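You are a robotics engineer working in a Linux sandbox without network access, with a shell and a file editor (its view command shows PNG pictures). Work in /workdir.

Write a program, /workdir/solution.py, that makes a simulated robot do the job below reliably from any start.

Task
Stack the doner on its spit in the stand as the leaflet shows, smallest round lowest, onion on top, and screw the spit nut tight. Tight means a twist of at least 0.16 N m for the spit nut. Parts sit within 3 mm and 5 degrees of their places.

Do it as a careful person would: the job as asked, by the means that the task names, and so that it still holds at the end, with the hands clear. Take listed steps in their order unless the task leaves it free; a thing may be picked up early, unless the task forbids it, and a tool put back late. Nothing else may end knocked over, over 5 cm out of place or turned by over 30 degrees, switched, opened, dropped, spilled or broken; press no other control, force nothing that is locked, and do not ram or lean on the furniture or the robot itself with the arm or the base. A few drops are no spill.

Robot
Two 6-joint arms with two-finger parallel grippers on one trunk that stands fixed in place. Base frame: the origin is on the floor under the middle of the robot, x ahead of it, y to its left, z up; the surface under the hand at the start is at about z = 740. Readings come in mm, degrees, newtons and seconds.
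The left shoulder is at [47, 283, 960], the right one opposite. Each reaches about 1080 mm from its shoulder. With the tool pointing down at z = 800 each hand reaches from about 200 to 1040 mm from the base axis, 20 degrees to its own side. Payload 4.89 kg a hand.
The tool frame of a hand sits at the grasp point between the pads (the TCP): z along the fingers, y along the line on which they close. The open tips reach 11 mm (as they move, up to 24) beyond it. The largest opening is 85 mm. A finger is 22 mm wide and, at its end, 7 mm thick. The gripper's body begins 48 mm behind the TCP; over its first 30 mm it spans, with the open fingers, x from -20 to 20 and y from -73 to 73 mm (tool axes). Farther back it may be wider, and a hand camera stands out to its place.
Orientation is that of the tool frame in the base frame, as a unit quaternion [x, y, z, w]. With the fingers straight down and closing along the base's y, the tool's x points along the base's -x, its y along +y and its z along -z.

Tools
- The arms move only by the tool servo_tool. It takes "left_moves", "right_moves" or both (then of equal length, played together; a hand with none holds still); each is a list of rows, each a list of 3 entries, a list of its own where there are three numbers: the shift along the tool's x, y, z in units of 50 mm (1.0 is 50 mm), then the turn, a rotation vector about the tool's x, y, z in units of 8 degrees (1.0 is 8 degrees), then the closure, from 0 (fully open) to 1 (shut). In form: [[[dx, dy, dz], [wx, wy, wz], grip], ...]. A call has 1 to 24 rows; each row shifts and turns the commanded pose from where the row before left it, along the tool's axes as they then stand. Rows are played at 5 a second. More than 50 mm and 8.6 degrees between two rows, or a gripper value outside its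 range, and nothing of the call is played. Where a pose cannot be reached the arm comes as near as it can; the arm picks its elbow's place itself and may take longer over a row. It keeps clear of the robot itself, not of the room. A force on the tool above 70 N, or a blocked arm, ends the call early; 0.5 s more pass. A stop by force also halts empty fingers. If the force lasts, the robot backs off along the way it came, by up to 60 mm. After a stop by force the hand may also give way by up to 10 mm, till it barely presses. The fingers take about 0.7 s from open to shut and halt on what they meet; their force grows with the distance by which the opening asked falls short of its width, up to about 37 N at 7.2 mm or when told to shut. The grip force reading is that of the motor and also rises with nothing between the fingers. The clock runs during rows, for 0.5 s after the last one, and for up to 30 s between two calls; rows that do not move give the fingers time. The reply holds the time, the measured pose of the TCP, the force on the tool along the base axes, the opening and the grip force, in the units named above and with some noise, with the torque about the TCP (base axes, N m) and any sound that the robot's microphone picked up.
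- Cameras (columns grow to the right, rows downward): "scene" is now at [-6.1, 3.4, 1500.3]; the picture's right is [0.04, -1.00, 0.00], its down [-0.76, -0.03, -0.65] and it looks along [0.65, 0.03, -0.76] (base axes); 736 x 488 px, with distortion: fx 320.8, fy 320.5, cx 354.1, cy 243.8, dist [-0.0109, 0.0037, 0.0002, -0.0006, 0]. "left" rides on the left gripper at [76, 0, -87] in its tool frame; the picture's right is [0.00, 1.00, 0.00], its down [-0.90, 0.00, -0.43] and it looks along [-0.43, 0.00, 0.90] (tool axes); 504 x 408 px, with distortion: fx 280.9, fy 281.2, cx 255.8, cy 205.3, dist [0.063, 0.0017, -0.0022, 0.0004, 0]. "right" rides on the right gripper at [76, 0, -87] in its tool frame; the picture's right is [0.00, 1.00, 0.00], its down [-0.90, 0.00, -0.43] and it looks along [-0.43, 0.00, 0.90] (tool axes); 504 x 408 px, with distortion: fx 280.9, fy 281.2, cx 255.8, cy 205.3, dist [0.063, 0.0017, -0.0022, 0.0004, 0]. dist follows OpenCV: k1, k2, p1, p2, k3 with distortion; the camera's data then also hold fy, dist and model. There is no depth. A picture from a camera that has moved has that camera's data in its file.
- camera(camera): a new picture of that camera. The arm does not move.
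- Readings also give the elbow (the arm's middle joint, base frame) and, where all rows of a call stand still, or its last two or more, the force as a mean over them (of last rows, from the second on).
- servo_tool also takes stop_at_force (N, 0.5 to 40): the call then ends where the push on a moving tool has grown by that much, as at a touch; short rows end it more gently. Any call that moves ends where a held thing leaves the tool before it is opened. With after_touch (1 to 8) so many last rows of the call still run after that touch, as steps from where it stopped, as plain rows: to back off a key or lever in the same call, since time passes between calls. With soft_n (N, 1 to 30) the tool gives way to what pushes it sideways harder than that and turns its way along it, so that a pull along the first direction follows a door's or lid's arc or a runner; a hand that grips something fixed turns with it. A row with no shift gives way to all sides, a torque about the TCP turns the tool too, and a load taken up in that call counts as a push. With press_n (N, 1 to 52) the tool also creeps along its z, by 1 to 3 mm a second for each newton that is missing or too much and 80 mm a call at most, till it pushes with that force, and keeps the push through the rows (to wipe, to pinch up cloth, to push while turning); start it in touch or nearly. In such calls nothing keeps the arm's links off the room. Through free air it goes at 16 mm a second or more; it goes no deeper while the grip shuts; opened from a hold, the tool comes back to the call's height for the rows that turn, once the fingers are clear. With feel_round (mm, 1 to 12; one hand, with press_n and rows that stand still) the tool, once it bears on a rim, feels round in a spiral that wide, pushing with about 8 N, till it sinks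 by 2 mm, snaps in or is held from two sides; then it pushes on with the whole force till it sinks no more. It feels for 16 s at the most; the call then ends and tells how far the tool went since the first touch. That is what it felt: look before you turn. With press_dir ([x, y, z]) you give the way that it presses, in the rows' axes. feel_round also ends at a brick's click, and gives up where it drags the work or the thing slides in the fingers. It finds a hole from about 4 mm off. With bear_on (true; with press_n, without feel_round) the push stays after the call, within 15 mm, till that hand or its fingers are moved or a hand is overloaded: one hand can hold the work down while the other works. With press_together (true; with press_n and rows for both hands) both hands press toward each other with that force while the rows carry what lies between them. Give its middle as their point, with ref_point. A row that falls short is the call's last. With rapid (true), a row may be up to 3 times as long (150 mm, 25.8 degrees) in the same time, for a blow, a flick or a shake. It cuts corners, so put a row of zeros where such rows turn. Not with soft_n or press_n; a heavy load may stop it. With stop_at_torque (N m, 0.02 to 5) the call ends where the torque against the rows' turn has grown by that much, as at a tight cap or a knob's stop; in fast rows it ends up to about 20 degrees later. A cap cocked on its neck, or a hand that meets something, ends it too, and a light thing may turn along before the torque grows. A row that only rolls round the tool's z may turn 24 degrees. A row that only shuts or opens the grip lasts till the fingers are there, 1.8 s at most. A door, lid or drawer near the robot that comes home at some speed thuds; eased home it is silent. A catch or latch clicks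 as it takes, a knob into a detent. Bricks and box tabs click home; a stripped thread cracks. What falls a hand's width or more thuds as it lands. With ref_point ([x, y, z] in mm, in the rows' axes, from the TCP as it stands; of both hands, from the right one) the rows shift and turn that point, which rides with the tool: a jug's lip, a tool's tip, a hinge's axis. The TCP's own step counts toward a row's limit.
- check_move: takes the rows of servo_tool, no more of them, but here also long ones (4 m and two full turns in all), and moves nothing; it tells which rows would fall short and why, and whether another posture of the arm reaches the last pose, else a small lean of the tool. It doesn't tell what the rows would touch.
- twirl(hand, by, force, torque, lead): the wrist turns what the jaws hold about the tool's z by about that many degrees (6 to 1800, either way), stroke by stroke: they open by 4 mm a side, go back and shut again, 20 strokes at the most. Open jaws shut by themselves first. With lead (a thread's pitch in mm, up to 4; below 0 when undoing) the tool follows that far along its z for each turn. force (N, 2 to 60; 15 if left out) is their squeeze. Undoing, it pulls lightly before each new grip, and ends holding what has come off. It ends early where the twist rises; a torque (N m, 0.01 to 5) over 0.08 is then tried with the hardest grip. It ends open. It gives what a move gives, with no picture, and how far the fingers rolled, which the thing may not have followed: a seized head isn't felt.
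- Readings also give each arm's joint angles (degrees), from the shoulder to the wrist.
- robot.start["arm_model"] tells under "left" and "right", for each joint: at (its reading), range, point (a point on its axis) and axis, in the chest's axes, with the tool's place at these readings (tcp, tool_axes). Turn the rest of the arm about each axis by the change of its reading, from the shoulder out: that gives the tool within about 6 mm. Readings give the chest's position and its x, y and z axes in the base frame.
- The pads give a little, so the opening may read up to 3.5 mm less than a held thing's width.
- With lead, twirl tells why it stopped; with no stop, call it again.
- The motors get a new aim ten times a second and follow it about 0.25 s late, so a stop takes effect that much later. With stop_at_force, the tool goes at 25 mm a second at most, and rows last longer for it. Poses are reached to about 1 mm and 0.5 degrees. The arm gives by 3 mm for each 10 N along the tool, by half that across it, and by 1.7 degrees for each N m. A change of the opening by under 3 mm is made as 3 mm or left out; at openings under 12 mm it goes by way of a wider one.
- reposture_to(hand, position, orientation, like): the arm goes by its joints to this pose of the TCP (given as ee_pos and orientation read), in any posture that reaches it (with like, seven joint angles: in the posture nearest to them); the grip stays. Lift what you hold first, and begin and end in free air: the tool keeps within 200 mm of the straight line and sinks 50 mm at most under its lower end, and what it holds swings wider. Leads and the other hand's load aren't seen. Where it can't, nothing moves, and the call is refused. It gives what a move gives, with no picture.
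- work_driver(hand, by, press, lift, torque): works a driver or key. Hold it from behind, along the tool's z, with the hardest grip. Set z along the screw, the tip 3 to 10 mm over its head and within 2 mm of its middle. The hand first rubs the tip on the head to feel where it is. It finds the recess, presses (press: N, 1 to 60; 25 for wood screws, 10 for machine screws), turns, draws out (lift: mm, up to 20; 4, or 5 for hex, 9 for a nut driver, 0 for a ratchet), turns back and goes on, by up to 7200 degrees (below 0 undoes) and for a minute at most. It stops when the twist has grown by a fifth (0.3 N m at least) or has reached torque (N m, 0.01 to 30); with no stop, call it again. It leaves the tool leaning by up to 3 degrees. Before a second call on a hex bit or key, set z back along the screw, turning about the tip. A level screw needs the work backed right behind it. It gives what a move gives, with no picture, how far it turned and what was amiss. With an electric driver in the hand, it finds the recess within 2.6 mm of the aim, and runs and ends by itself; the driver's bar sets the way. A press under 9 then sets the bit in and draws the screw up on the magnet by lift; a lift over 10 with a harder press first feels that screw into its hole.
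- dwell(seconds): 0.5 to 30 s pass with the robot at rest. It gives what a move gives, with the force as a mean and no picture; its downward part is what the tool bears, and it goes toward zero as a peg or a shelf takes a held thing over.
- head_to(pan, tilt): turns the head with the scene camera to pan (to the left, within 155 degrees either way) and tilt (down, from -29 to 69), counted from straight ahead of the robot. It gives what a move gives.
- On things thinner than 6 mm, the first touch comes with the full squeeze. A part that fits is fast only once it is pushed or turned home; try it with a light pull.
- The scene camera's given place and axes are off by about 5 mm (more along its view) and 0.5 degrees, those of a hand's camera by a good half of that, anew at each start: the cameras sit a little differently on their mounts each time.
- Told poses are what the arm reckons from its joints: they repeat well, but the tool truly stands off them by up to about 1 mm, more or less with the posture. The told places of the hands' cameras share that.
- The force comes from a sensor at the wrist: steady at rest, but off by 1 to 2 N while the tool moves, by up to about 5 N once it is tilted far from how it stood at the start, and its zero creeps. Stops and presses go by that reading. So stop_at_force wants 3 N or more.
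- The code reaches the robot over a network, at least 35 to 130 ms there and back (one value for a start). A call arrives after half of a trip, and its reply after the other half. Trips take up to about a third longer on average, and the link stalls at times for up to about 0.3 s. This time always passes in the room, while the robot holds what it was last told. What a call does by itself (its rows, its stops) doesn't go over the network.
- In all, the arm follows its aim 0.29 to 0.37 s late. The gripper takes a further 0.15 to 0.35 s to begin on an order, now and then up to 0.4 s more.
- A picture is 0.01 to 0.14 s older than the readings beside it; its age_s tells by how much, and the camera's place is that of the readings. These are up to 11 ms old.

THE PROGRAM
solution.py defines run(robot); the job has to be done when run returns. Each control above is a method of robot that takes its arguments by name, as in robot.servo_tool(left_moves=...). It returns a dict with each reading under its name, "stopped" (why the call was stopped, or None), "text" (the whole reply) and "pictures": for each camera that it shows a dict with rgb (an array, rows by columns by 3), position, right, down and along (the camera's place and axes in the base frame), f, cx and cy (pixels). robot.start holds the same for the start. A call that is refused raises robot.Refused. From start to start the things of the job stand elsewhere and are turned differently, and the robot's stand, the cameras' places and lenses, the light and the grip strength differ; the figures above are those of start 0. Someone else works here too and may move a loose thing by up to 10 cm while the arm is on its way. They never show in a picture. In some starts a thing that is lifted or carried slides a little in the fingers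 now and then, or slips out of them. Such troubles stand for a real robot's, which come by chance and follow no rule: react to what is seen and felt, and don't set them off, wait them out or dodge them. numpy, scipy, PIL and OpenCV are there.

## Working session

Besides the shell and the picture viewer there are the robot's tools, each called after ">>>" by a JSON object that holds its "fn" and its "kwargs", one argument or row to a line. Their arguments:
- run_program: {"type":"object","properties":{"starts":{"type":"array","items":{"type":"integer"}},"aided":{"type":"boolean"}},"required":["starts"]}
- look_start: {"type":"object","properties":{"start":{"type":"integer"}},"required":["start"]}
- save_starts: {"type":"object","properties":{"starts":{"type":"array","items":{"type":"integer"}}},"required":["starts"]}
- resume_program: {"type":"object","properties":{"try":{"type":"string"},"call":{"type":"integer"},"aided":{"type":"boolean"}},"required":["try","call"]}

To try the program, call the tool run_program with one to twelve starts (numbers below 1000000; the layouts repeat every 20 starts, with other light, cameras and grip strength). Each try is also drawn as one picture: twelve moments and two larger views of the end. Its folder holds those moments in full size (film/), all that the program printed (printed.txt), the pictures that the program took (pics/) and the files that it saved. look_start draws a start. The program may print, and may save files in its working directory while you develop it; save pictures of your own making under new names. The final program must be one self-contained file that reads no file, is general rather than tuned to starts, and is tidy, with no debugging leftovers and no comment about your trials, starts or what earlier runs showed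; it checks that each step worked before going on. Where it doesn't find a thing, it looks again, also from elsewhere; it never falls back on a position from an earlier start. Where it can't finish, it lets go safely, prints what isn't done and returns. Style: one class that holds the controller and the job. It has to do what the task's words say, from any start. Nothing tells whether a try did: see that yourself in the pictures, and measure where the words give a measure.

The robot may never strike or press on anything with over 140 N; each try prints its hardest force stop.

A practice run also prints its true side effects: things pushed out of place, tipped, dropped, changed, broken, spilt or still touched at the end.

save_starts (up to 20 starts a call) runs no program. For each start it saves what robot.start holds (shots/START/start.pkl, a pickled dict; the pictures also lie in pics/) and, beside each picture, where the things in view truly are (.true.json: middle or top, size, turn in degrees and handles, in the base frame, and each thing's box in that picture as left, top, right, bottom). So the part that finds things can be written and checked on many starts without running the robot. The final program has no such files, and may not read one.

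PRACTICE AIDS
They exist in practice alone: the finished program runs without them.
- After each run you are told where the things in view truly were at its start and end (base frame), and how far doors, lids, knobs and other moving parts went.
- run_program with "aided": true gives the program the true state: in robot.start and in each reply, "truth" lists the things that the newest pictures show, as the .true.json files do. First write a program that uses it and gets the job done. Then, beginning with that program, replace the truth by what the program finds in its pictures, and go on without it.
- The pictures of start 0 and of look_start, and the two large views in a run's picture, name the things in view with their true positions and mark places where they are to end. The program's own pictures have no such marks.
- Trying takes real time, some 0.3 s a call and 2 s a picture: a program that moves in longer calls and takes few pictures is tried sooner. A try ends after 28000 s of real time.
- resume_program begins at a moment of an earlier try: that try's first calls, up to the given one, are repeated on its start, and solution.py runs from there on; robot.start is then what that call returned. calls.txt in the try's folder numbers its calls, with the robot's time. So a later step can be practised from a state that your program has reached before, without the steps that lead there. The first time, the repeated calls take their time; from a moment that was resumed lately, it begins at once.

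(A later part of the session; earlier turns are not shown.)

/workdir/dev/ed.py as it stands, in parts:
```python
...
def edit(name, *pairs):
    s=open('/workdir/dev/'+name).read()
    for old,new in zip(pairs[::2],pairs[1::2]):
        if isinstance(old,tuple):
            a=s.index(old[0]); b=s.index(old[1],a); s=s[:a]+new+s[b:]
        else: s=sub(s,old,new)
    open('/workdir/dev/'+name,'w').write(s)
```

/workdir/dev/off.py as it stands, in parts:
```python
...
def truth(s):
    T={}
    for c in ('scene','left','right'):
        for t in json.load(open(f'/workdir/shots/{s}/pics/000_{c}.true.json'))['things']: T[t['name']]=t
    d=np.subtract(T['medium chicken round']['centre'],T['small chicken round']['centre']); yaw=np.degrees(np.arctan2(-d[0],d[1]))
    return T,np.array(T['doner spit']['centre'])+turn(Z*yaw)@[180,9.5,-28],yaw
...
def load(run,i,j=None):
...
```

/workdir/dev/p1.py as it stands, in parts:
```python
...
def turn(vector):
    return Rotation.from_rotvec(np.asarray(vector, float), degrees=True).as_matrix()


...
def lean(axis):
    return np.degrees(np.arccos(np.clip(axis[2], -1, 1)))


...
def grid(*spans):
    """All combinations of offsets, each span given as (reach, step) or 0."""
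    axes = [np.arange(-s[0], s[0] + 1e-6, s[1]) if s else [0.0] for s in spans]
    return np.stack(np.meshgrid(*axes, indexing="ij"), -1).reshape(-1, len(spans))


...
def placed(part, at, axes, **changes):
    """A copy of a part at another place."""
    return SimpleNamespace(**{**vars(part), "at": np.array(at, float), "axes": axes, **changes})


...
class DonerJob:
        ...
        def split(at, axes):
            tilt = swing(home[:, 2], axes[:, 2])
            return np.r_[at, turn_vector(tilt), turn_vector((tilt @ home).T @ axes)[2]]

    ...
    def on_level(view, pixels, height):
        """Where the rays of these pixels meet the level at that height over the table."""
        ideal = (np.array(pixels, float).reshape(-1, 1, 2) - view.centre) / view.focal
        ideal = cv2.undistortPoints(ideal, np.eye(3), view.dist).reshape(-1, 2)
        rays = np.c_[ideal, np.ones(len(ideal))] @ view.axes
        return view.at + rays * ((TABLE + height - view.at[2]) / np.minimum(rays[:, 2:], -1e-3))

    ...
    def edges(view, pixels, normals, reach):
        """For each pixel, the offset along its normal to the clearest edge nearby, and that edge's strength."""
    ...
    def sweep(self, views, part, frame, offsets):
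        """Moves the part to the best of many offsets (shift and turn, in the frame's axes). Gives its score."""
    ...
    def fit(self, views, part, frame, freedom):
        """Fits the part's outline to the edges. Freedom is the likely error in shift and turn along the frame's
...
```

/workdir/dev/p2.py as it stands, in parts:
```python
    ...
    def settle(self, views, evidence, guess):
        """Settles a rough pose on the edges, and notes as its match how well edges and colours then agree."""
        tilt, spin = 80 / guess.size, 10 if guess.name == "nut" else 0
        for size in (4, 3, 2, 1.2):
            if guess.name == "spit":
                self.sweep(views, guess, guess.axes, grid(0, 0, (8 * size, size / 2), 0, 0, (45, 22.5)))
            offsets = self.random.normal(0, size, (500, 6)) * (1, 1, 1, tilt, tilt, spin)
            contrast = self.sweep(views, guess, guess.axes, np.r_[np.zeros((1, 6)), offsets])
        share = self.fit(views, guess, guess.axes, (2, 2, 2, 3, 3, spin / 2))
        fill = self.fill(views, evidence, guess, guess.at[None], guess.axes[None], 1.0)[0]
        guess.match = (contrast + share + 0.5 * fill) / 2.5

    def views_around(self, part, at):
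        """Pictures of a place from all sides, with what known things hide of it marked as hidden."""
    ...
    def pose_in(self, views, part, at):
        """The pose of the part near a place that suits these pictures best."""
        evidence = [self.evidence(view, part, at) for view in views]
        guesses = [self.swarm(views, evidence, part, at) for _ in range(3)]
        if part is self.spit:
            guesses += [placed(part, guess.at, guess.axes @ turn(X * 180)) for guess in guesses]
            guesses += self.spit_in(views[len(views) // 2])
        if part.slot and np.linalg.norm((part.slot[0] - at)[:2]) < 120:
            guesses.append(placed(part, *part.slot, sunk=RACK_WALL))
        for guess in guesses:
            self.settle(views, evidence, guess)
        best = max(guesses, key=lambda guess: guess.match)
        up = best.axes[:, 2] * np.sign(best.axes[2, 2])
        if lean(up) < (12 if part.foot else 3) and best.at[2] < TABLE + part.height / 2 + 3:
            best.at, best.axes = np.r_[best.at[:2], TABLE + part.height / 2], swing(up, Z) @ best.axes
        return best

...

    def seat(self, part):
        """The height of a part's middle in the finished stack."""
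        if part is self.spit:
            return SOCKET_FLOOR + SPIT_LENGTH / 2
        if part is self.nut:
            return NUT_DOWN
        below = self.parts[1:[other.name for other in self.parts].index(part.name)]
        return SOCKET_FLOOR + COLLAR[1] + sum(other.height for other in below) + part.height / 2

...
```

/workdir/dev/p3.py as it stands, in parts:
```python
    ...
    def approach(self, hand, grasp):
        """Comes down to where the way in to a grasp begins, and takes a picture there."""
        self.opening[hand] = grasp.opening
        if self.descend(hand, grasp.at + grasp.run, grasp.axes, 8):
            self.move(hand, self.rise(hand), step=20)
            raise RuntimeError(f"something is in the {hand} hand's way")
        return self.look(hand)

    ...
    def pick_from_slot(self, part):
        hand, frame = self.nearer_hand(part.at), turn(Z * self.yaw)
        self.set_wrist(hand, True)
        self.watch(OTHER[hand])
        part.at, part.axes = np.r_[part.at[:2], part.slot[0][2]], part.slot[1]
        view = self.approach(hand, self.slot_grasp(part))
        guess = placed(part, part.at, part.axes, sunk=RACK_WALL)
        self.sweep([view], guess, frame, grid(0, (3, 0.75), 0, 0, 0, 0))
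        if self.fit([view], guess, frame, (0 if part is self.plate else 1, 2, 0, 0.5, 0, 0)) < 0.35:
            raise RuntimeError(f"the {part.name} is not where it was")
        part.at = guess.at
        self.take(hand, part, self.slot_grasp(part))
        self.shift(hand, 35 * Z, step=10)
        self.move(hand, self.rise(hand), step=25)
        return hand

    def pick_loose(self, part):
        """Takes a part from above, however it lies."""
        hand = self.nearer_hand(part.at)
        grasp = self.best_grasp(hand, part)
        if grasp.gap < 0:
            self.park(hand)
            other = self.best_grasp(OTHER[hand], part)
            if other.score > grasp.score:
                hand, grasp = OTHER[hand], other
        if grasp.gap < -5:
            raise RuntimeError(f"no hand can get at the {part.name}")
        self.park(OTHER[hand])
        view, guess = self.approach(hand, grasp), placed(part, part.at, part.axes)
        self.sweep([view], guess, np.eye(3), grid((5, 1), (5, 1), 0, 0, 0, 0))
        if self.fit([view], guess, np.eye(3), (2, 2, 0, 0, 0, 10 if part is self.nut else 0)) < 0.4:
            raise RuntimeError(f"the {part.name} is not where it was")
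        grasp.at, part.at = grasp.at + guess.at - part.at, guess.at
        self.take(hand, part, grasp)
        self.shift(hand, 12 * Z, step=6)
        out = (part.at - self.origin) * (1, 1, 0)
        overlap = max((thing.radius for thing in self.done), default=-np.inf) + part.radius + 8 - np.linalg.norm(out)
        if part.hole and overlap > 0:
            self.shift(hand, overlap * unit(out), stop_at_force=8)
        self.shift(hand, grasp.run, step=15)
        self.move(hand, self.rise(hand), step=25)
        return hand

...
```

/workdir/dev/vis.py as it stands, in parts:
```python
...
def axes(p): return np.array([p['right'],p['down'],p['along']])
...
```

```bash
cd /workdir; ls runs | tail -20; cat dev/t24.py; cat dev/off.py; grep -n -B6 -A3 "not where" runs/024_*20*/printed.txt | cut -c1-220 | head -50
```

```text
022_start40
022_start41
022_start42
022_start43
022_start44
022_start45
022_start46
022_start50
023_start47
023_start48
023_start49
023_start51
023_start52
023_start53
024_start20
024_start22
024_start24
024_start29
024_start34
024_start38
from off import *
import re
def one(a):
    run,ids=a
    j,v=load(run,ids[0]); views=[load(run,i,j)[1] for i in ids]; t=[v.truth['doner spit'] for v in views if 'doner spit' in v.truth]
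    look=views[2]; at=j.on_level(look,look.centre,10)[0]; out=[]
    for k in range(3):
        g=j.pose_in(views,j.spit,at); out.append(f"m{g.match:.2f} "+(f"e{np.linalg.norm(g.at-t[0]['centre']):.1f} l{lean(g.axes[:,2])-t[0]['tilt']:.0f}" if t else 'false'))
    return run+' '+' | '.join(out)
C=[]
for f in sorted(glob.glob('/workdir/runs/02[23]_*/printed.txt')):
    m=re.findall(r'POSE spit (\[[\d, ]+\])',open(f,errors='ignore').read())
    C+=[(f.split('/')[-2],eval(x)) for x in m[1:4] if len(eval(x))>2]
from multiprocessing import Pool
print('\n'.join(Pool(2).map(one,C)))
import pickle,json,glob,time,sys,os
exec(open('/workdir/dev/p1.py').read()+open('/workdir/dev/p2.py').read()+open('/workdir/dev/p3.py').read())
np.set_printoptions(precision=2, suppress=True, linewidth=200)
def job(start): return DonerJob(SimpleNamespace(start=start))
def truth(s):
    T={}
    for c in ('scene','left','right'):
        for t in json.load(open(f'/workdir/shots/{s}/pics/000_{c}.true.json'))['things']: T[t['name']]=t
    d=np.subtract(T['medium chicken round']['centre'],T['small chicken round']['centre']); yaw=np.degrees(np.arctan2(-d[0],d[1]))
    return T,np.array(T['doner spit']['centre'])+turn(Z*yaw)@[180,9.5,-28],yaw
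def old(j,f,cam,w=85):
    d=pickle.load(open(f,'rb')); p=d['pic']; now=dict(j.now)
    for h in SIDE: now[h+'_ee_pos']=[0,0,3000]
    if cam!='scene':
        C=np.array([p['right'],p['down'],p['along']]).T; Ct=np.array([[0,1,0],[-.903,0,-.4295],[-.4295,0,.903]]).T
        R=Rotation.from_matrix(C@Ct.T); now[cam+'_orientation']=R.as_quat(); now[cam+'_ee_pos']=np.array(p['position'])-R.as_matrix()@CAMERA_AT; now[cam+'_width']=w
    j.now=now; return j.make_view(cam,p)
def overlay(j,view,parts=(),sc=1):
    im=np.clip(view.rgb[...,::-1],0,255).astype(np.uint8); im[view.hidden>0,0]=110
    im=cv2.resize(im,None,fx=sc,fy=sc,interpolation=cv2.INTER_CUBIC)
    for p in parts:
        for q in j.outline(view,p,True)[1][::2]: cv2.circle(im,tuple(np.rint((q+.5)*sc-.5).astype(int)),1 if sc>1.4 else 0,(0,255,255),-1)
    return im
def sheet(ims,cols,out='/workdir/v/a.png'):
    h=max(i.shape[0] for i in ims);w=max(i.shape[1] for i in ims)
    W=np.zeros((h*((len(ims)+cols-1)//cols),w*cols,3),np.uint8)
    for k,i in enumerate(ims): W[(k//cols)*h:(k//cols)*h+i.shape[0],(k%cols)*w:(k%cols)*w+i.shape[1]]=i
    cv2.imwrite(out,W)
def load(run,i,j=None):
    d=pickle.load(open(f'/workdir/runs/{run}/v{i:03d}.pkl','rb'))
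    if j is None:
        j=job(d['now']); j.mount,j.white,j.origin,j.yaw=d['mount'],d['white'],d['origin'],d['yaw']; j.balanced=set(j.mount)
        for p,(a,x,g,m) in zip(j.parts,d['parts']): p.at,p.axes,p.in_hand,p.match=a,x,g,m
        for p,sl in zip(j.parts,d.get('slots',[])): p.slot=sl
        j.done=j.parts[:d['done']]; j.fixtures=d.get('fixtures',[])
    j.now=d['now']; v=j.make_view(d['camera'],dict(d['shot'],rgb=cv2.imread(f'/workdir/runs/{run}/v{i:03d}.png')[...,::-1])); v.truth=d['truth']; v.now=d['now']; v.tag=d.get('tag')
    return j,v
1-[  31.8    39] mount left 7 [698.27 -29.34  -4.29] [ 2.24 -1.77  2.05 -0.41  0.1   0.13]
2-[  56.4    67] mount right 7 [697.07 -29.03  -4.06] [-0.58 -0.38  0.02 -0.28  0.02 -0.36]
3-[  60.3    72] ===== spit None 0.0
4-[  83.7    99]  POSE spit [20, 21, 22, 23, 24] m0.84 [-182.   -9.   27.] lean 90 err [-1.61  0.2  -1.48] tilt 90
5-[ 105.6   114]    right descend [512.3, -60.2, 829.2] F [2.5, -2.2, 0.3] T [0.26, 0.32, 0.2] w 40.3 0.0 
6-[ 105.6   114]  fit pick_loose spit [25] 0.27 [515.47 -23.82 766.52] by [-1.93 -0.02  0.  ] axis [-0.07 -1.   -0.  ] err [-1.53  1.18 -1.48] tilt 90
7:[ 105.6   114] TROUBLE RuntimeError the spit is not where it was ['install', 'fetch', 'pick_loose']
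8:the spit is not where it was
9-[ 108.5   116]    right shift [510.7, -85.7, 871.9] F [2.5, -1.5, 0.6] T [0.16, 0.33, 0.19] w 40.3 0.0 
10-[ 112.4   120] ===== spit [515.39 -24.8  766.52] 0.0
11-[ 133.8   143]  POSE spit [27, 28, 29, 30, 31] m0.75 [-182.   -9.   26.] lean 90 err [-1.58  0.31 -1.52] tilt 90
12-[ 155.7   157]    right descend [513.8, -60.3, 828.6] F [1.6, -1.0, 1.8] T [-0.01, 0.22, 0.13] w 39.7 0.1 
13-[ 155.7   158]  fit pick_loose spit [32] 0.25 [517.16 -24.29 766.48] by [-0.27  0.4   0.  ] axis [-0.07 -1.   -0.  ] err [ 0.16  0.71 -1.52] tilt 90
14:[ 155.7   158] TROUBLE RuntimeError the spit is not where it was ['install', 'fetch', 'pick_loose']
15:the spit is not where it was
16-[ 158.5   160]    right shift [511.6, -85.8, 871.4] F [1.6, -0.9, -0.1] T [0.14, 0.23, 0.13] w 39.7 0.0 
17-[ 162.5   163] ===== spit [515.42 -24.69 766.48] 0.0
18-[ 182.4   189]  POSE spit [34, 35, 36, 37, 38] m0.71 [-182.   -9.   27.] lean 90 err [-1.32 -0.08 -1.48] tilt 90
```

```bash
cd /workdir; for d in runs/024_*; do echo $d; grep -E "twist|screw_nut|spin" $d/printed.txt | tail -14 | cut -c1-230; done
```

```text
runs/024_start20
[ 803.3  1459]    right twist [697.4, -29.0, 996.7] F [-0.2, -0.4, -0.2] T [0.07, -0.03, 0.0] w 41.9 42.1 
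[ 803.3  1459]    twist 0.0 [-0.2, -0.4, -0.2] -160.1
[ 807.7  1499]    right twist [697.5, -29.1, 996.5] F [0.3, -0.4, -0.8] T [0.07, 0.06, -0.02] w 41.9 42.1 
[ 807.7  1499]    twist -0.02 [0.3, -0.4, -0.8] -121.3
[ 809.7  1517]    right twist [697.5, -29.1, 996.5] F [-0.3, -1.0, -0.6] T [0.15, -0.04, 0.03] w 41.9 41.8 
[ 809.7  1517]    twist 0.03 [-0.3, -1.0, -0.6] -117.4
[ 811.8  1537]    right twist [697.5, -29.2, 996.5] F [0.2, -0.7, -0.8] T [0.1, 0.01, 0.16] w 41.9 41.6 
[ 811.8  1537]    twist 0.16 [0.2, -0.7, -0.8] -113.8
[ 813.9  1557]    right twist [697.5, -29.2, 996.5] F [-0.6, -0.8, -0.2] T [0.13, -0.09, 0.19] w 41.9 42.2 
[ 813.9  1557]    twist 0.19 [-0.6, -0.8, -0.2] -109.6
[ 816.0  1576]    right twist [697.9, -29.1, 996.6] F [-0.4, -0.7, -0.3] T [0.11, -0.05, 0.24] w 41.9 41.8 
[ 816.0  1576]    twist 0.24 [-0.4, -0.7, -0.3] -105.9
[ 818.0  1596]    right twist [697.9, -29.1, 996.6] F [0.4, -0.8, -0.5] T [0.11, 0.06, 0.28] w 41.9 41.9 
[ 818.0  1596]    twist 0.28 [0.4, -0.8, -0.5] -101.9
runs/024_start22
[ 833.3  1508]    right twist [700.9, -72.5, 997.3] F [0.5, 0.3, 0.8] T [-0.06, 0.07, 0.0] w 41.9 42.2 
[ 833.3  1508]    twist 0.0 [0.5, 0.3, 0.8] -159.8
[ 837.4  1548]    right twist [700.7, -72.9, 997.1] F [0.2, 0.0, 1.1] T [-0.02, 0.03, -0.03] w 41.9 42.6 
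[ 837.4  1548]    twist -0.03 [0.2, 0.0, 1.1] -123.2
[ 839.5  1564]    right twist [700.7, -72.9, 997.1] F [0.3, 0.2, 0.7] T [-0.07, 0.04, 0.02] w 41.9 42.5 
[ 839.5  1564]    twist 0.02 [0.3, 0.2, 0.7] -119.3
[ 841.6  1583]    right twist [700.6, -73.1, 997.2] F [0.2, -0.4, 1.2] T [-0.04, 0.02, 0.08] w 41.9 42.5 
[ 841.6  1583]    twist 0.08 [0.2, -0.4, 1.2] -115.2
[ 843.7  1603]    right twist [700.6, -73.2, 997.2] F [0.2, -0.1, 0.8] T [-0.09, 0.04, 0.16] w 41.9 42.6 
[ 843.7  1603]    twist 0.16 [0.2, -0.1, 0.8] -111.3
[ 845.9  1622]    right twist [700.6, -73.3, 997.2] F [0.3, -0.3, 0.9] T [-0.03, 0.05, 0.22] w 41.9 42.5 
[ 845.9  1622]    twist 0.22 [0.3, -0.3, 0.9] -107.5
[ 848.0  1641]    right twist [700.5, -73.3, 997.2] F [0.6, 0.0, 1.2] T [-0.05, 0.1, 0.27] w 41.9 42.4 
[ 848.0  1641]    twist 0.27 [0.6, 0.0, 1.2] -103.8
runs/024_start24
[ 842.1  1669]    right twist [690.9, -37.9, 996.4] F [-1.1, -0.3, 0.0] T [0.01, -0.08, 0.08] w 40.6 39.5 
[ 842.1  1669]    twist 0.08 [-1.1, -0.3, 0.0] -110.7
[ 844.2  1687]    right twist [690.6, -38.2, 996.4] F [-0.7, 0.5, 0.1] T [-0.09, -0.09, 0.14] w 40.6 40.4 
[ 844.2  1687]    twist 0.14 [-0.7, 0.5, 0.1] -106.8
[ 846.2  1707]    right twist [690.6, -38.2, 996.3] F [-0.6, 0.1, -0.3] T [-0.04, -0.06, 0.17] w 40.6 40.2 
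[ 846.2  1707]    twist 0.17 [-0.6, 0.1, -0.3] -102.7
[ 848.4  1727]    right twist [690.6, -38.2, 996.3] F [-1.2, 0.5, 0.1] T [-0.07, -0.13, 0.2] w 40.6 40.2 
[ 848.4  1727]    twist 0.2 [-1.2, 0.5, 0.1] -98.8
[ 850.5  1743]    right twist [690.5, -38.3, 996.3] F [-1.4, 0.3, 0.5] T [-0.07, -0.2, 0.25] w 40.6 40.1 
[ 850.5  1743]    twist 0.25 [-1.4, 0.3, 0.5] -95.0
[ 852.6  1765]    right twist [690.5, -38.3, 996.3] F [-0.9, 0.4, 0.1] T [-0.06, -0.1, 0.25] w 40.6 40.0 
[ 852.6  1765]    twist 0.25 [-0.9, 0.4, 0.1] -90.9
[ 854.7  1787]    right twist [690.4, -38.1, 996.3] F [-0.7, 1.0, 0.1] T [-0.08, -0.06, 1.08] w 41.0 40.2 
[ 854.7  1787]    twist 1.08 [-0.7, 1.0, 0.1] -88.5
runs/024_start29
[ 793.6  1523]    left twist [754.9, 85.1, 997.9] F [-0.3, 0.2, 1.0] T [-0.05, -0.01, 0.03] w 40.5 37.4 
[ 793.6  1523]    twist 0.03 [-0.3, 0.2, 1.0] -160.1
[ 797.4  1560]    left twist [754.9, 85.1, 997.7] F [-0.6, -0.6, 0.8] T [0.04, -0.04, 0.0] w 40.5 37.6 
[ 797.4  1560]    twist 0.0 [-0.6, -0.6, 0.8] -125.6
[ 799.5  1580]    left twist [754.9, 85.1, 997.7] F [-0.4, -0.3, 1.7] T [0.04, 0.0, 0.04] w 40.5 37.2 
[ 799.5  1580]    twist 0.04 [-0.4, -0.3, 1.7] -121.7
[ 801.6  1601]    left twist [754.7, 85.1, 997.5] F [-1.8, -0.5, 0.6] T [-0.04, -0.07, 0.14] w 40.5 37.3 
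[ 801.6  1601]    twist 0.14 [-1.8, -0.5, 0.6] -117.7
[ 803.6  1620]    left twist [754.5, 84.9, 997.5] F [-1.5, -0.6, 1.1] T [-0.03, -0.05, 0.17] w 40.5 37.3 
[ 803.6  1620]    twist 0.17 [-1.5, -0.6, 1.1] -114.0
[ 805.7  1636]    left twist [754.8, 84.8, 997.5] F [-3.7, -0.5, 1.4] T [-0.04, -0.05, 0.25] w 40.5 37.1 
[ 805.7  1636]    twist 0.25 [-3.7, -0.5, 1.4] -110.2
[ 807.7  1650]    left twist [754.8, 84.7, 997.5] F [-3.8, -0.7, 1.5] T [0.02, 0.01, 0.32] w 40.5 37.6 
[ 807.7  1650]    twist 0.32 [-3.8, -0.7, 1.5] -106.2
runs/024_start34
[ 760.2  1498]    right twist [765.1, -211.1, 997.2] F [-0.7, 0.7, 1.0] T [-0.08, -0.09, 0.01] w 42.0 20.9 
[ 760.2  1498]    twist 0.01 [-0.7, 0.7, 1.0] -160.4
[ 763.7  1534]    right twist [764.9, -211.2, 997.2] F [-0.2, 0.5, 1.1] T [-0.08, -0.02, -0.02] w 42.0 20.5 
[ 763.7  1534]    twist -0.02 [-0.2, 0.5, 1.1] -121.2
[ 765.6  1553]    right twist [764.9, -211.3, 997.2] F [0.3, -0.1, 0.9] T [-0.03, 0.05, 0.05] w 42.0 20.4 
[ 765.6  1553]    twist 0.05 [0.3, -0.1, 0.9] -117.5
[ 767.5  1567]    right twist [764.9, -211.4, 997.2] F [-0.3, -0.1, 0.9] T [-0.08, -0.02, 0.14] w 42.0 20.5 
[ 767.5  1567]    twist 0.14 [-0.3, -0.1, 0.9] -113.6
[ 769.4  1587]    right twist [764.8, -211.5, 997.1] F [-0.5, 0.8, 0.8] T [-0.15, -0.03, 0.18] w 42.0 20.5 
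[ 769.4  1587]    twist 0.18 [-0.5, 0.8, 0.8] -109.6
[ 771.3  1608]    right twist [764.8, -211.6, 997.1] F [-0.5, -0.2, 1.1] T [0.0, 0.03, 0.19] w 42.0 20.0 
[ 771.3  1608]    twist 0.19 [-0.5, -0.2, 1.1] -105.7
[ 773.2  1629]    right twist [764.5, -211.6, 997.1] F [-0.2, 0.1, 0.7] T [-0.04, 0.21, 0.28] w 42.0 20.9 
[ 773.2  1629]    twist 0.28 [-0.2, 0.1, 0.7] -101.7
runs/024_start38
[ 768.5  1502]    right twist [695.8, 36.4, 996.6] F [-0.5, -1.3, -0.4] T [0.06, -0.02, 0.17] w 41.6 28.3 
[ 768.5  1502]    twist 0.17 [-0.5, -1.3, -0.4] -108.4
[ 770.6  1526]    right twist [695.8, 36.3, 996.6] F [-1.0, -1.2, -0.7] T [0.17, -0.11, 0.19] w 41.6 28.7 
[ 770.6  1526]    twist 0.19 [-1.0, -1.2, -0.7] -104.2
[ 772.7  1546]    right twist [695.9, 36.2, 996.6] F [-0.7, -0.8, 0.2] T [0.03, -0.1, 0.25] w 41.6 28.5 
[ 772.7  1546]    twist 0.25 [-0.7, -0.8, 0.2] -100.5
[ 774.8  1569]    right twist [695.7, 36.4, 996.6] F [-0.9, -2.1, -0.3] T [-0.07, 0.0, 0.27] w 41.6 28.4 
[ 774.8  1569]    twist 0.27 [-0.9, -2.1, -0.3] -96.4
[ 776.9  1591]    right twist [695.5, 36.4, 996.6] F [-0.7, -1.1, -0.6] T [0.01, -0.05, 0.26] w 41.6 28.3 
[ 776.9  1591]    twist 0.26 [-0.7, -1.1, -0.6] -92.3
[ 779.0  1614]    right twist [695.6, 36.8, 996.6] F [-2.1, 0.4, -0.3] T [0.01, 0.11, 0.15] w 40.7 25.7 
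[ 779.0  1614]    twist 0.15 [-2.1, 0.4, -0.3] -88.2
[ 781.1  1636]    right twist [695.5, 36.4, 996.6] F [-0.9, -1.5, -0.6] T [-0.12, -0.02, 0.57] w 40.7 26.4 
[ 781.1  1636]    twist 0.57 [-0.9, -1.5, -0.6] -85.1
```

```bash
cd /workdir; ls runs/024_start20 | grep -v -E "^v[0-9]|^f[0-9]"; grep -h "fit pick_loose spit" runs/02[1-4]_*/printed.txt | cut -c1-160; python3 -c "
import cv2
im=cv2.imread('runs/024_start20/f025_pick_loose.jpg'); print(im.shape); cv2.imwrite('v/a.png',cv2.resize(im,None,fx=.7,fy=.7,interpolation=cv2.INTER_AREA))"
```

```text
calls.txt
film
film.png
pics
printed.txt
solution.py
[ 103.7   111]  fit pick_loose spit [25] 0.72 [584.62  55.73 766.53] by [ 0.2  -0.38  0.  ] axis [ 0.05 -1.   -0.  ] err [ 1.62  0.73 -1.47] tilt 90
[ 100.5   112]  fit pick_loose spit [25] 0.63 [458.5  -22.44 766.64] by [0.09 0.1  0.  ] axis [ 0.01 -1.    0.01] err [ 0.5   0.56 -1.36] tilt 90
[ 100.4   116]  fit pick_loose spit [25] 0.72 [456.32  51.22 766.5 ] by [ 0.85 -0.05  0.  ] axis [ 0.03 -1.   -0.  ] err [ 1.32 -0.78 -1.5 ] tilt 90
[ 102.6   117]  fit pick_loose spit [25] 0.74 [642.33 -66.73 767.12] by [ 0.34 -0.13  0.  ] axis [ 0.09 -1.    0.  ] err [ 1.33  0.27 -0.88] tilt 90
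[  98.5    97]  fit pick_loose spit [26] 0.60 [515.45 -22.96 766.37] by [-1.85 -0.06  0.  ] axis [-0.07 -1.   -0.  ] err [-1.55  2.04 -1.63] tilt 90
[ 153.7   151]  fit pick_loose spit [33] 0.56 [589.74 -54.62 751.41] by [1.3  0.22 0.  ] axis [-0.11 -0.99 -0.08] err [-0.26  2.38 -1.59] tilt 94
[  94.4    88]  fit pick_loose spit [25] 0.71 [579.11  -6.57 766.17] by [ 0.25 -0.16  0.  ] axis [ 0.12 -0.99  0.  ] err [ 1.11  1.43 -1.83] tilt 90
[ 102.1    97]  fit pick_loose spit [25] 0.72 [523.97 -98.71 765.84] by [0.44 0.27 0.  ] axis [ 0.11 -0.99 -0.  ] err [ 1.97  1.29 -2.16] tilt 90
[ 158.9   150]  fit pick_loose spit [32] 0.94 [ 521.87 -130.39  764.2 ] by [ 0.2  -0.28  0.  ] axis [ 0.19 -0.98  0.07] err [-0.13  1.61 -1.8 ] tilt 86
[  96.7    96]  fit pick_loose spit [25] 0.73 [499.48  -2.05 766.23] by [ 0.58 -0.48  0.  ] axis [ 0.01 -1.   -0.  ] err [ 1.48 -0.05 -1.77] tilt 90
[  98.9    95]  fit pick_loose spit [25] 0.59 [511.09 -26.67 767.09] by [-0.6   0.91  0.  ] axis [-0.11 -0.99  0.  ] err [ 1.09  0.33 -0.91] tilt 90
[  96.4    93]  fit pick_loose spit [25] 0.72 [588.33  -6.25 766.66] by [ 0.63 -0.74  0.  ] axis [ 0. -1.  0.] err [ 1.33  0.75 -1.34] tilt 90
[ 151.3   144]  fit pick_loose spit [32] 0.51 [584.84 -33.45 764.58] by [-0.22  0.69  0.  ] axis [-0.02 -1.    0.09] err [-1.16  1.55 -3.42] tilt 85
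[ 321.9   348]  fit pick_loose spit [79] 0.54 [590.42 -35.14 765.49] by [-1.43 -0.33  0.  ] axis [-0.11 -0.99  0.07] err [-1.58  0.86 -0.51] tilt 86
[  98.9    96]  fit pick_loose spit [25] 0.58 [509.17 -66.66 766.59] by [-1.2   0.13  0.  ] axis [-0.11 -0.99 -0.  ] err [-1.83  1.34 -1.41] tilt 90
[  99.6    97]  fit pick_loose spit [25] 0.74 [ 497.11 -181.36  766.75] by [0.07 0.6  0.  ] axis [-0.05 -1.   -0.  ] err [ 2.11  1.64 -1.25] tilt 90
[ 155.8   149]  fit pick_loose spit [32] 0.82 [ 491.36 -210.68  765.76] by [0.21 0.16 0.  ] axis [ 0.05 -1.    0.06] err [ 2.36  0.32 -0.24] tilt 86
[ 103.0   134]  fit pick_loose spit [25] 0.77 [584.89  55.45 766.94] by [0.53 0.29 0.  ] axis [ 0.04 -1.    0.  ] err [ 1.89  0.45 -1.06] tilt 90
[ 105.3   144]  fit pick_loose spit [25] 0.60 [456.09 -22.96 766.6 ] by [-1.37 -0.44  0.  ] axis [ 0.01 -1.    0.  ] err [-1.91  0.04 -1.4 ] tilt 90
[ 197.4   265]  fit pick_loose spit [37] 0.58 [455.12 -53.7  766.44] by [-0.81  0.45  0.  ] axis [ 0.04 -1.    0.06] err [-1.88  0.3   0.44] tilt 86
[ 108.7   141]  fit pick_loose spit [25] 0.73 [577.34  63.3  766.33] by [0.35 0.   0.  ] axis [ 0.08 -1.   -0.  ] err [ 2.34  0.3  -1.67] tilt 90
[ 108.5   142]  fit pick_loose spit [25] 0.69 [453.48  52.81 766.05] by [-1.93 -0.01  0.  ] axis [ 0.03 -1.   -0.  ] err [-1.52  0.81 -1.95] tilt 90
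[ 107.1   134]  fit pick_loose spit [25] 0.58 [491.33  52.16 766.76] by [-0.97  0.17  0.  ] axis [ 0.03 -1.   -0.  ] err [-1.67  1.16 -1.24] tilt 90
[ 200.7   254]  fit pick_loose spit [37] 0.70 [493.42  21.01 767.04] by [-0.47 -0.51  0.  ] axis [ 0.03 -1.    0.06] err [0.42 0.01 1.04] tilt 86
[ 105.6   118]  fit pick_loose spit [25] 0.67 [465.84 -17.6  766.44] by [ 0.28 -0.01  0.  ] axis [ 0.12 -0.99 -0.  ] err [ 1.84  1.4  -1.56] tilt 90
[ 105.6   114]  fit pick_loose spit [25] 0.27 [515.47 -23.82 766.52] by [-1.93 -0.02  0.  ] axis [-0.07 -1.   -0.  ] err [-1.53  1.18 -1.48] tilt 90
[ 155.7   158]  fit pick_loose spit [32] 0.25 [517.16 -24.29 766.48] by [-0.27  0.4   0.  ] axis [-0.07 -1.   -0.  ] err [ 0.16  0.71 -1.52] tilt 90
[ 204.1   210]  fit pick_loose spit [39] 0.61 [515.58 -23.72 766.52] by [-2.1   0.36  0.  ] axis [-0.07 -1.   -0.  ] err [-1.42  1.28 -1.48] tilt 90
[ 110.4   113]  fit pick_loose spit [25] 0.30 [521.56 -98.83 766.18] by [-1.02 -0.32  0.  ] axis [ 0.1  -0.99 -0.  ] err [-0.44  1.17 -1.82] tilt 90
[ 160.8   157]  fit pick_loose spit [32] 0.30 [521.62 -98.78 766.26] by [-1.08  0.67  0.  ] axis [ 0.1  -0.99 -0.  ] err [-0.38  1.22 -1.74] tilt 90
[ 211.8   213]  fit pick_loose spit [39] 0.51 [521.3  -98.54 766.08] by [-1.21  0.41  0.  ] axis [ 0.1  -0.99 -0.  ] err [-0.7   1.46 -1.92] tilt 90
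[ 107.6   108]  fit pick_loose spit [25] 0.76 [511.84 -26.94 766.86] by [ 0.59 -0.42  0.  ] axis [-0.11 -0.99  0.  ] err [ 1.84  0.06 -1.14] tilt 90
[ 107.0   103]  fit pick_loose spit [25] 0.60 [574.44  63.01 766.51] by [-1.33  0.29  0.  ] axis [ 0.08 -1.    0.  ] err [-0.56  0.01 -1.49] tilt 90
[ 106.5   107]  fit pick_loose spit [25] 0.26 [ 583.88 -204.47  766.35] by [-0.86 -0.06  0.  ] axis [-0.08 -1.   -0.  ] err [-0.12  0.53 -1.65] tilt 90
[ 155.4   150]  fit pick_loose spit [32] 0.58 [ 582.48 -203.93  766.35] by [-0.18  0.41  0.  ] axis [-0.08 -1.   -0.  ] err [-1.52  1.07 -1.65] tilt 90
[ 109.4   106]  fit pick_loose spit [25] 0.62 [514.36  19.22 766.56] by [-0.71  0.21  0.  ] axis [ 0.05 -1.    0.  ] err [-1.64  0.22 -1.44] tilt 90
(816, 1008, 3)
```

View /workdir/v/a.png

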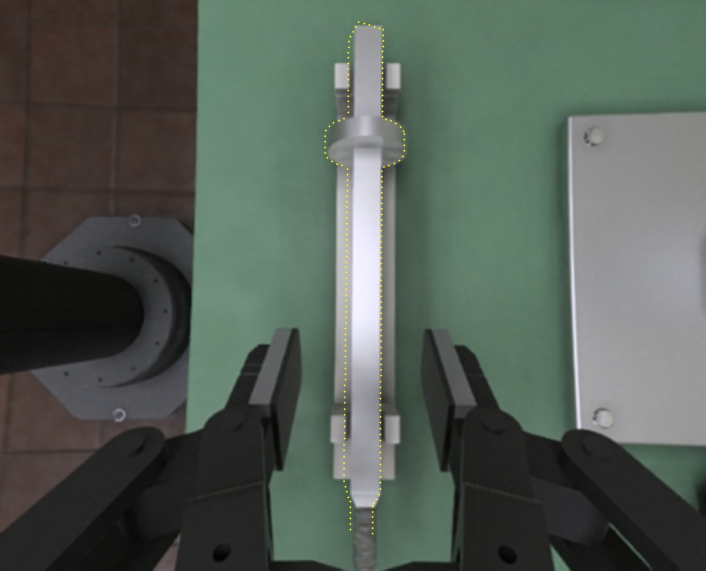

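```bash
cd /workdir/dev; cat ed.py; for i in 1 2 3; do cp p$i.py p$i.bak24; done
python3 - <<'E'
from ed import *
edit('p2.py',
"grid(0, 0, (8 * size, size / 2), 0, 0, (45, 22.5)))","grid(0, 0, (8 * size, size / 2), 0, 0, 0))",
"""        for guess in guesses:
            self.settle(views, evidence, guess)
        best = max(guesses, key=lambda guess: guess.match)
""","""        best = max(guesses, key=lambda guess: self.settle(views, evidence, guess))
        if part is self.spit:
            guesses = [placed(part, best.at, best.axes @ turn(Z * roll)) for roll in range(0, 90, 18)]
            best = max(guesses, key=lambda guess: self.settle(views, evidence, guess))
""",
"""        guess.match = (contrast + share + 0.5 * fill) / 2.5
""","""        guess.match = (contrast + share + 0.5 * fill) / 2.5
        return guess.match
""",
"Settles a rough pose on the edges, and notes as its match how well edges and colours then agree.","Settles a rough pose on the edges. Gives its match: how well edges and colours then agree.")
E
cat > t25.py <<'E'
from off import *
import re
def one(a):
    run,ids,pick=a
    j,v=load(run,ids[0]); views=[load(run,i,j)[1] for i in ids]; t=[v.truth['doner spit'] for v in views if 'doner spit' in v.truth]
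    look=views[2]; at=j.on_level(look,look.centre,10)[0]; out=[]
    pv=load(run,pick,j)[1]
    for k in range(2):
        t0=time.time(); g=j.pose_in(views,j.spit,at); dt=time.time()-t0
        roll=np.degrees(np.arctan2(g.axes[2,0],g.axes[2,1])); roll=(roll+45)%90-45
        s=f"m{g.match:.2f} r{roll:.0f} "+(f"e{np.linalg.norm(g.at-t[0]['centre']):.1f} l{lean(g.axes[:,2])-t[0]['tilt']:.0f}" if t else 'false')
        j.sweep([pv], g, np.eye(3), grid((5, 1), (5, 1), 0, 0, 0, 0)); sh=j.fit([pv], g, np.eye(3), (2, 2, 0, 0, 0, 0))
        out.append(s+f" share {sh:.2f} e{np.linalg.norm(g.at-t[0]['centre']):.1f} {dt:.0f}s")
    return run+' '+' | '.join(out)
C=[]
for f in sorted(glob.glob('/workdir/runs/02[234]_*/printed.txt')):
    txt=open(f,errors='ignore').read(); last=None; n=0
    for l in txt.splitlines():
        m=re.search(r'POSE spit (\[[\d, ]+\])',l)
        if m: last=eval(m[1])
        m=re.search(r'fit pick_loose spit \[(\d+)\]',l)
        if m:
            n+=1
            if (n>1)!=('024' in f) and len(last)>2: C.append((f.split('/')[-2],last,int(m[1])))
from multiprocessing import Pool
print('\n'.join(Pool(2).map(one,C)))
E
OMP_NUM_THREADS=1 python3 t25.py; grep -n -B8 -A6 "no way" /workdir/runs/024_start24/printed.txt | cut -c1-330; grep -n -i "repost" /workdir/runs/024_start24/calls.txt | cut -c1-300 | head
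```

```text
def sub(s, old, new):
    assert s.count(old) == 1, (s.count(old), old)
    return s.replace(old, new)
def edit(name, *pairs):
    s=open('/workdir/dev/'+name).read()
    for old,new in zip(pairs[::2],pairs[1::2]):
        if isinstance(old,tuple):
            a=s.index(old[0]); b=s.index(old[1],a); s=s[:a]+new+s[b:]
        else: s=sub(s,old,new)
    open('/workdir/dev/'+name,'w').write(s)
022_start40 m0.81 r14 e1.4 l0 share 0.57 e2.2 7s | m0.81 r14 e1.4 l0 share 0.57 e2.2 7s
022_start42 m0.72 r18 e2.0 l0 share 0.61 e2.3 7s | m0.71 r18 e2.0 l0 share 0.62 e2.3 7s
022_start45 m0.68 r-40 e0.6 l-0 share 0.72 e0.9 7s | m0.66 r-36 e1.4 l-0 share 0.73 e1.5 7s
022_start45 m0.68 r-20 e1.2 l0 share 0.55 e1.9 7s | m0.68 r-20 e1.3 l0 share 0.55 e1.9 7s
022_start50 m0.69 r12 e1.6 l0 share 0.61 e1.2 7s | m0.70 r13 e1.7 l0 share 0.61 e1.2 7s
023_start48 m0.67 r-24 e1.2 l0 share 0.58 e1.9 7s | m0.67 r-24 e1.3 l0 share 0.66 e1.0 7s
023_start52 m0.68 r12 e0.8 l0 share 0.59 e1.3 7s | m0.68 r12 e0.9 l0 share 0.60 e1.4 7s
024_start20 m0.84 r-22 e2.3 l0 share 0.66 e2.7 7s | m0.84 r-22 e2.3 l0 share 0.67 e2.7 7s
024_start22 m0.83 r-27 e2.4 l0 share 0.30 e2.2 7s | m0.84 r-27 e2.4 l0 share 0.30 e2.2 7s
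024_start24 m0.85 r-21 e1.5 l-0 share 0.75 e2.2 7s | m0.85 r-20 e1.6 l0 share 0.63 e2.1 7s
024_start29 m0.82 r-26 e2.0 l-0 share 0.65 e1.8 7s | m0.82 r-26 e2.0 l-0 share 0.60 e2.6 7s
024_start34 m0.81 r-21 e2.0 l0 share 0.59 e2.3 7s | m0.81 r-4 e2.5 l0 share 0.97 e2.5 7s
024_start38 m0.84 r-25 e1.9 l0 share 0.68 e2.0 7s | m0.83 r-25 e1.9 l0 share 0.68 e2.0 7s
13-[ 123.3   124]    right place_spit [680.9, -36.5, 976.4] F [-1.5, -1.3, -3.1] T [0.14, -0.06, 0.16] w 12.1 40.9 
14-[ 128.0   130]    right lower [680.7, -36.5, 932.6] F [-1.2, -1.8, -2.1] T [0.21, 0.11, 0.22] w 12.1 40.3 
15-[ 128.0   131]  fit measure_grasp spit [26, 27] 0.98 [690.35 -37.44 926.21] by [ 1.67 -0.12 -0.18] axis [-0.01 -0.    1.  ] err [ 1.35 -0.44 -0.79] tilt 0
16-[ 128.0   131]  grasp spit [-0.09  0.   11.54] -> [ 0.73  0.05 11.59] turn [ 0.14 -0.21  0.02]
17-[ 129.6   133]    right lower [681.2, -36.3, 917.5] F [-0.9, -1.4, -2.2] T [0.17, 0.1, 0.17] w 12.1 40.8 
18-[ 132.6   136]    right shift [680.7, -36.6, 871.0] F [-1.0, -0.8, -1.8] T [0.15, 0.07, 0.1] w 12.1 40.9 stopped in row 2 (right hand): the force on the tool changed by as much as was asked; the commanded pose now l
19-[ 135.5   140]  fit sits_on_stack spit [28, 29] 0.94 [692.66 -38.28 863.1 ] by [ 2.3  -0.81 -1.9 ] axis [-0.01  0.    1.  ] err [ 2.66 -1.28 -1.9 ] tilt 0
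20-[ 137.2   141] ===== plate [680.27 148.72 795.  ] 0.97
21:[ 140.2   144] TROUBLE Refused it found no way there; nothing moved ['install', 'fetch', 'pick_from_slot', 'watch']
22:it found no way there; nothing moved
23-[ 143.0   146]    left shift [613.8, 138.2, 967.8] F [-0.5, 0.3, -0.1] T [0.01, -0.06, 0.06] w 85.0 0.1 
24-[ 145.8   147] ===== plate [680.27 148.72 795.  ] 0.0
25-[ 170.9   170]  POSE plate [31, 32, 33, 34, 35] m0.74 [-31. 184.  55.] lean 90 err [-0.58  0.12 -0.05] tilt 90
26-[ 200.9   199]    left descend [581.0, 160.2, 830.9] F [-0.8, 0.8, -0.2] T [-0.02, -0.06, -0.11] w 13.3 0.1 
27-[ 200.9   200]  fit pick_from_slot plate [36] 0.78 [679.4  148.99 795.  ] by [-0.1  -0.88  0.  ] axis [-0.11 -0.99  0.  ] err [-0.6  -0.01  0.  ] tilt 90
28-[ 200.9   200]  TAKE left plate pick_from_slot gap 0 lean 70 w 4 
4:4 8.1 s reposture_to
82:82 150.1 s reposture_to
94:94 181.7 s reposture_to
95:95 185.9 s reposture_to
132:132 267.5 s reposture_to
144:144 299.8 s reposture_to
290:290 578.2 s reposture_to
```

```bash
cd /workdir/dev; python3 - <<'E'
from ed import *
edit('p3.py',
("        view, guess = self.approach(hand, grasp), placed(part, part.at, part.axes)\n","            raise RuntimeError(f\"the {part.name} is not where it was\")\n        grasp.at, part.at"),
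"""        guess = self.confirm(self.approach(hand, grasp), part)
        if guess.match < 0.4:
""")
edit('p2.py',
"""    def seat(self, part):
""",'''    def confirm(self, view, part):
        """The loose part as a close picture shows it near its noted place, with how well it matches."""
        rolls = range(0, 90, 15) if part is self.spit else (0,)
        guesses = [placed(part, part.at, part.axes @ turn(Z * roll)) for roll in rolls]
        for guess in guesses:
            self.sweep([view], guess, np.eye(3), grid((5, 1), (5, 1), 0, 0, 0, 0))
            guess.match = self.fit([view], guess, np.eye(3), (2, 2, 0, 0, 0, 10 if part is self.nut else 0))
        return max(guesses, key=lambda guess: guess.match)

    def seat(self, part):
''',
("        if part is self.spit:\n            guesses = [placed(part, best.at","        up = best.axes"),"")
s=open('t25.py').read()
s=s.replace("j.sweep([pv], g, np.eye(3), grid((5, 1), (5, 1), 0, 0, 0, 0)); sh=j.fit([pv], g, np.eye(3), (2, 2, 0, 0, 0, 0))","j.spit.at,j.spit.axes=g.at,g.axes; g=j.confirm(pv,j.spit); sh=g.match")
open('t25.py','w').write(s)
E
OMP_NUM_THREADS=1 python3 t25.py; sed -n 60,90p /workdir/runs/024_start24/calls.txt | cut -c1-200; python3 - <<'E'
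import pickle
for i in (28,29,30,31):
    d=pickle.load(open(f'/workdir/runs/024_start24/v{i:03d}.pkl','rb')); n=d['now']; print(i,n['time_s'],n['left_ee_pos'],n['left_joint angles'],n['right_ee_pos'],n['right_joint angles'],d['origin'],d['yaw'])
E
```

```text
022_start40 m0.71 r-22 e3.2 l0 share 0.95 e3.1 5s | m0.71 r-22 e3.4 l0 share 0.95 e3.4 5s
022_start42 m0.67 r0 e1.9 l0 share 0.93 e2.2 5s | m0.68 r0 e1.9 l0 share 0.93 e2.3 5s
022_start45 m0.63 r-22 e3.8 l-0 share 0.73 e3.9 5s | m0.62 r-22 e3.8 l-0 share 0.73 e3.9 5s
022_start45 m0.68 r-20 e1.3 l0 share 0.95 e1.2 5s | m0.68 r-21 e1.3 l0 share 0.95 e1.0 5s
022_start50 m0.66 r-24 e0.9 l0 share 0.97 e1.2 5s | m0.67 r-24 e0.9 l0 share 0.97 e1.2 5s
023_start48 m0.67 r-24 e1.2 l0 share 0.94 e0.5 5s | m0.67 r-24 e1.2 l0 share 0.94 e0.5 5s
023_start52 m0.67 r-24 e1.6 l0 share 0.95 e1.2 5s | m0.67 r-24 e1.6 l0 share 0.95 e1.1 5s
024_start20 m0.83 r-22 e2.3 l0 share 0.96 e1.9 5s | m0.83 r-22 e2.2 l0 share 0.96 e1.8 5s
024_start22 m0.84 r-27 e2.3 l0 share 0.96 e2.0 5s | m0.83 r-27 e2.2 l0 share 0.96 e2.0 5s
024_start24 m0.85 r-21 e1.5 l0 share 0.93 e1.3 5s | m0.85 r-21 e1.5 l-0 share 0.93 e1.4 5s
024_start29 m0.82 r-26 e2.0 l-0 share 0.96 e1.9 5s | m0.82 r-26 e2.0 l-0 share 0.96 e1.8 5s
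024_start34 m0.81 r-21 e2.1 l0 share 0.95 e1.8 5s | m0.82 r-22 e2.1 l0 share 0.96 e1.7 5s
024_start38 m0.84 r-25 e1.9 l0 share 0.95 e1.4 5s | m0.84 r-25 e1.8 l-0 share 0.95 e1.3 5s
60 111.5 s servo_tool
61 113.2 s servo_tool
62 114.1 s servo_tool
63 115.6 s servo_tool
64 117.1 s servo_tool
65 119.5 s servo_tool
66 123.3 s servo_tool
67 126.4 s servo_tool
68 128.0 s servo_tool
69 128.1 s camera
70 128.2 s camera
71 129.6 s servo_tool
72 132.6 s servo_tool
73 134.2 s servo_tool
74 135.5 s servo_tool
75 135.6 s camera
76 135.8 s camera
77 137.2 s servo_tool
78 140.2 s servo_tool
79 143.0 s servo_tool
80 145.8 s servo_tool
81 146.0 s camera
82 150.1 s reposture_to
83 155.1 s servo_tool
84 155.2 s camera
85 159.2 s servo_tool
86 159.3 s camera
87 163.1 s servo_tool
88 163.2 s camera
89 167.0 s servo_tool
90 167.1 s camera
28 135.5 [633.5, 94.7, 951.9] [-2.3, 31.0, 0.0, 93.6, -6.9, -27.7, -38.1] [621.0, -30.1, 906.1] [35.1, 39.4, 0.0, 110.8, 202.9, 124.6, 23.7] [690.3640697  -37.47693322 740.        ] -6.304703463579487
29 135.5 [633.5, 94.7, 951.9] [-2.3, 31.0, 0.0, 93.6, -6.9, -27.7, -38.1] [621.0, -30.1, 906.1] [35.1, 39.4, 0.0, 110.8, 202.9, 124.6, 23.7] [690.3640697  -37.47693322 740.        ] -6.304703463579487
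30 145.8 [563.2, 359.0, 1060.3] [-18.6, -5.3, 0.0, 110.9, -21.9, -69.6, -14.9] [479.1, -395.1, 1060.7] [-15.2, -11.8, 0.0, 112.6, 100.7, 90.2, -8.9] [690.3640697  -37.47693322 740.        ] -6.304703463579487
31 155.1 [715.2, 182.5, 941.0] [8.8, 30.9, 0.0, 80.3, 111.3, 89.9, -127.0] [479.1, -395.0, 1060.8] [-15.2, -11.8, 0.0, 112.6, 100.7, 90.2, -8.9] [690.3640697  -37.47693322 740.        ] -6.304703463579487
```

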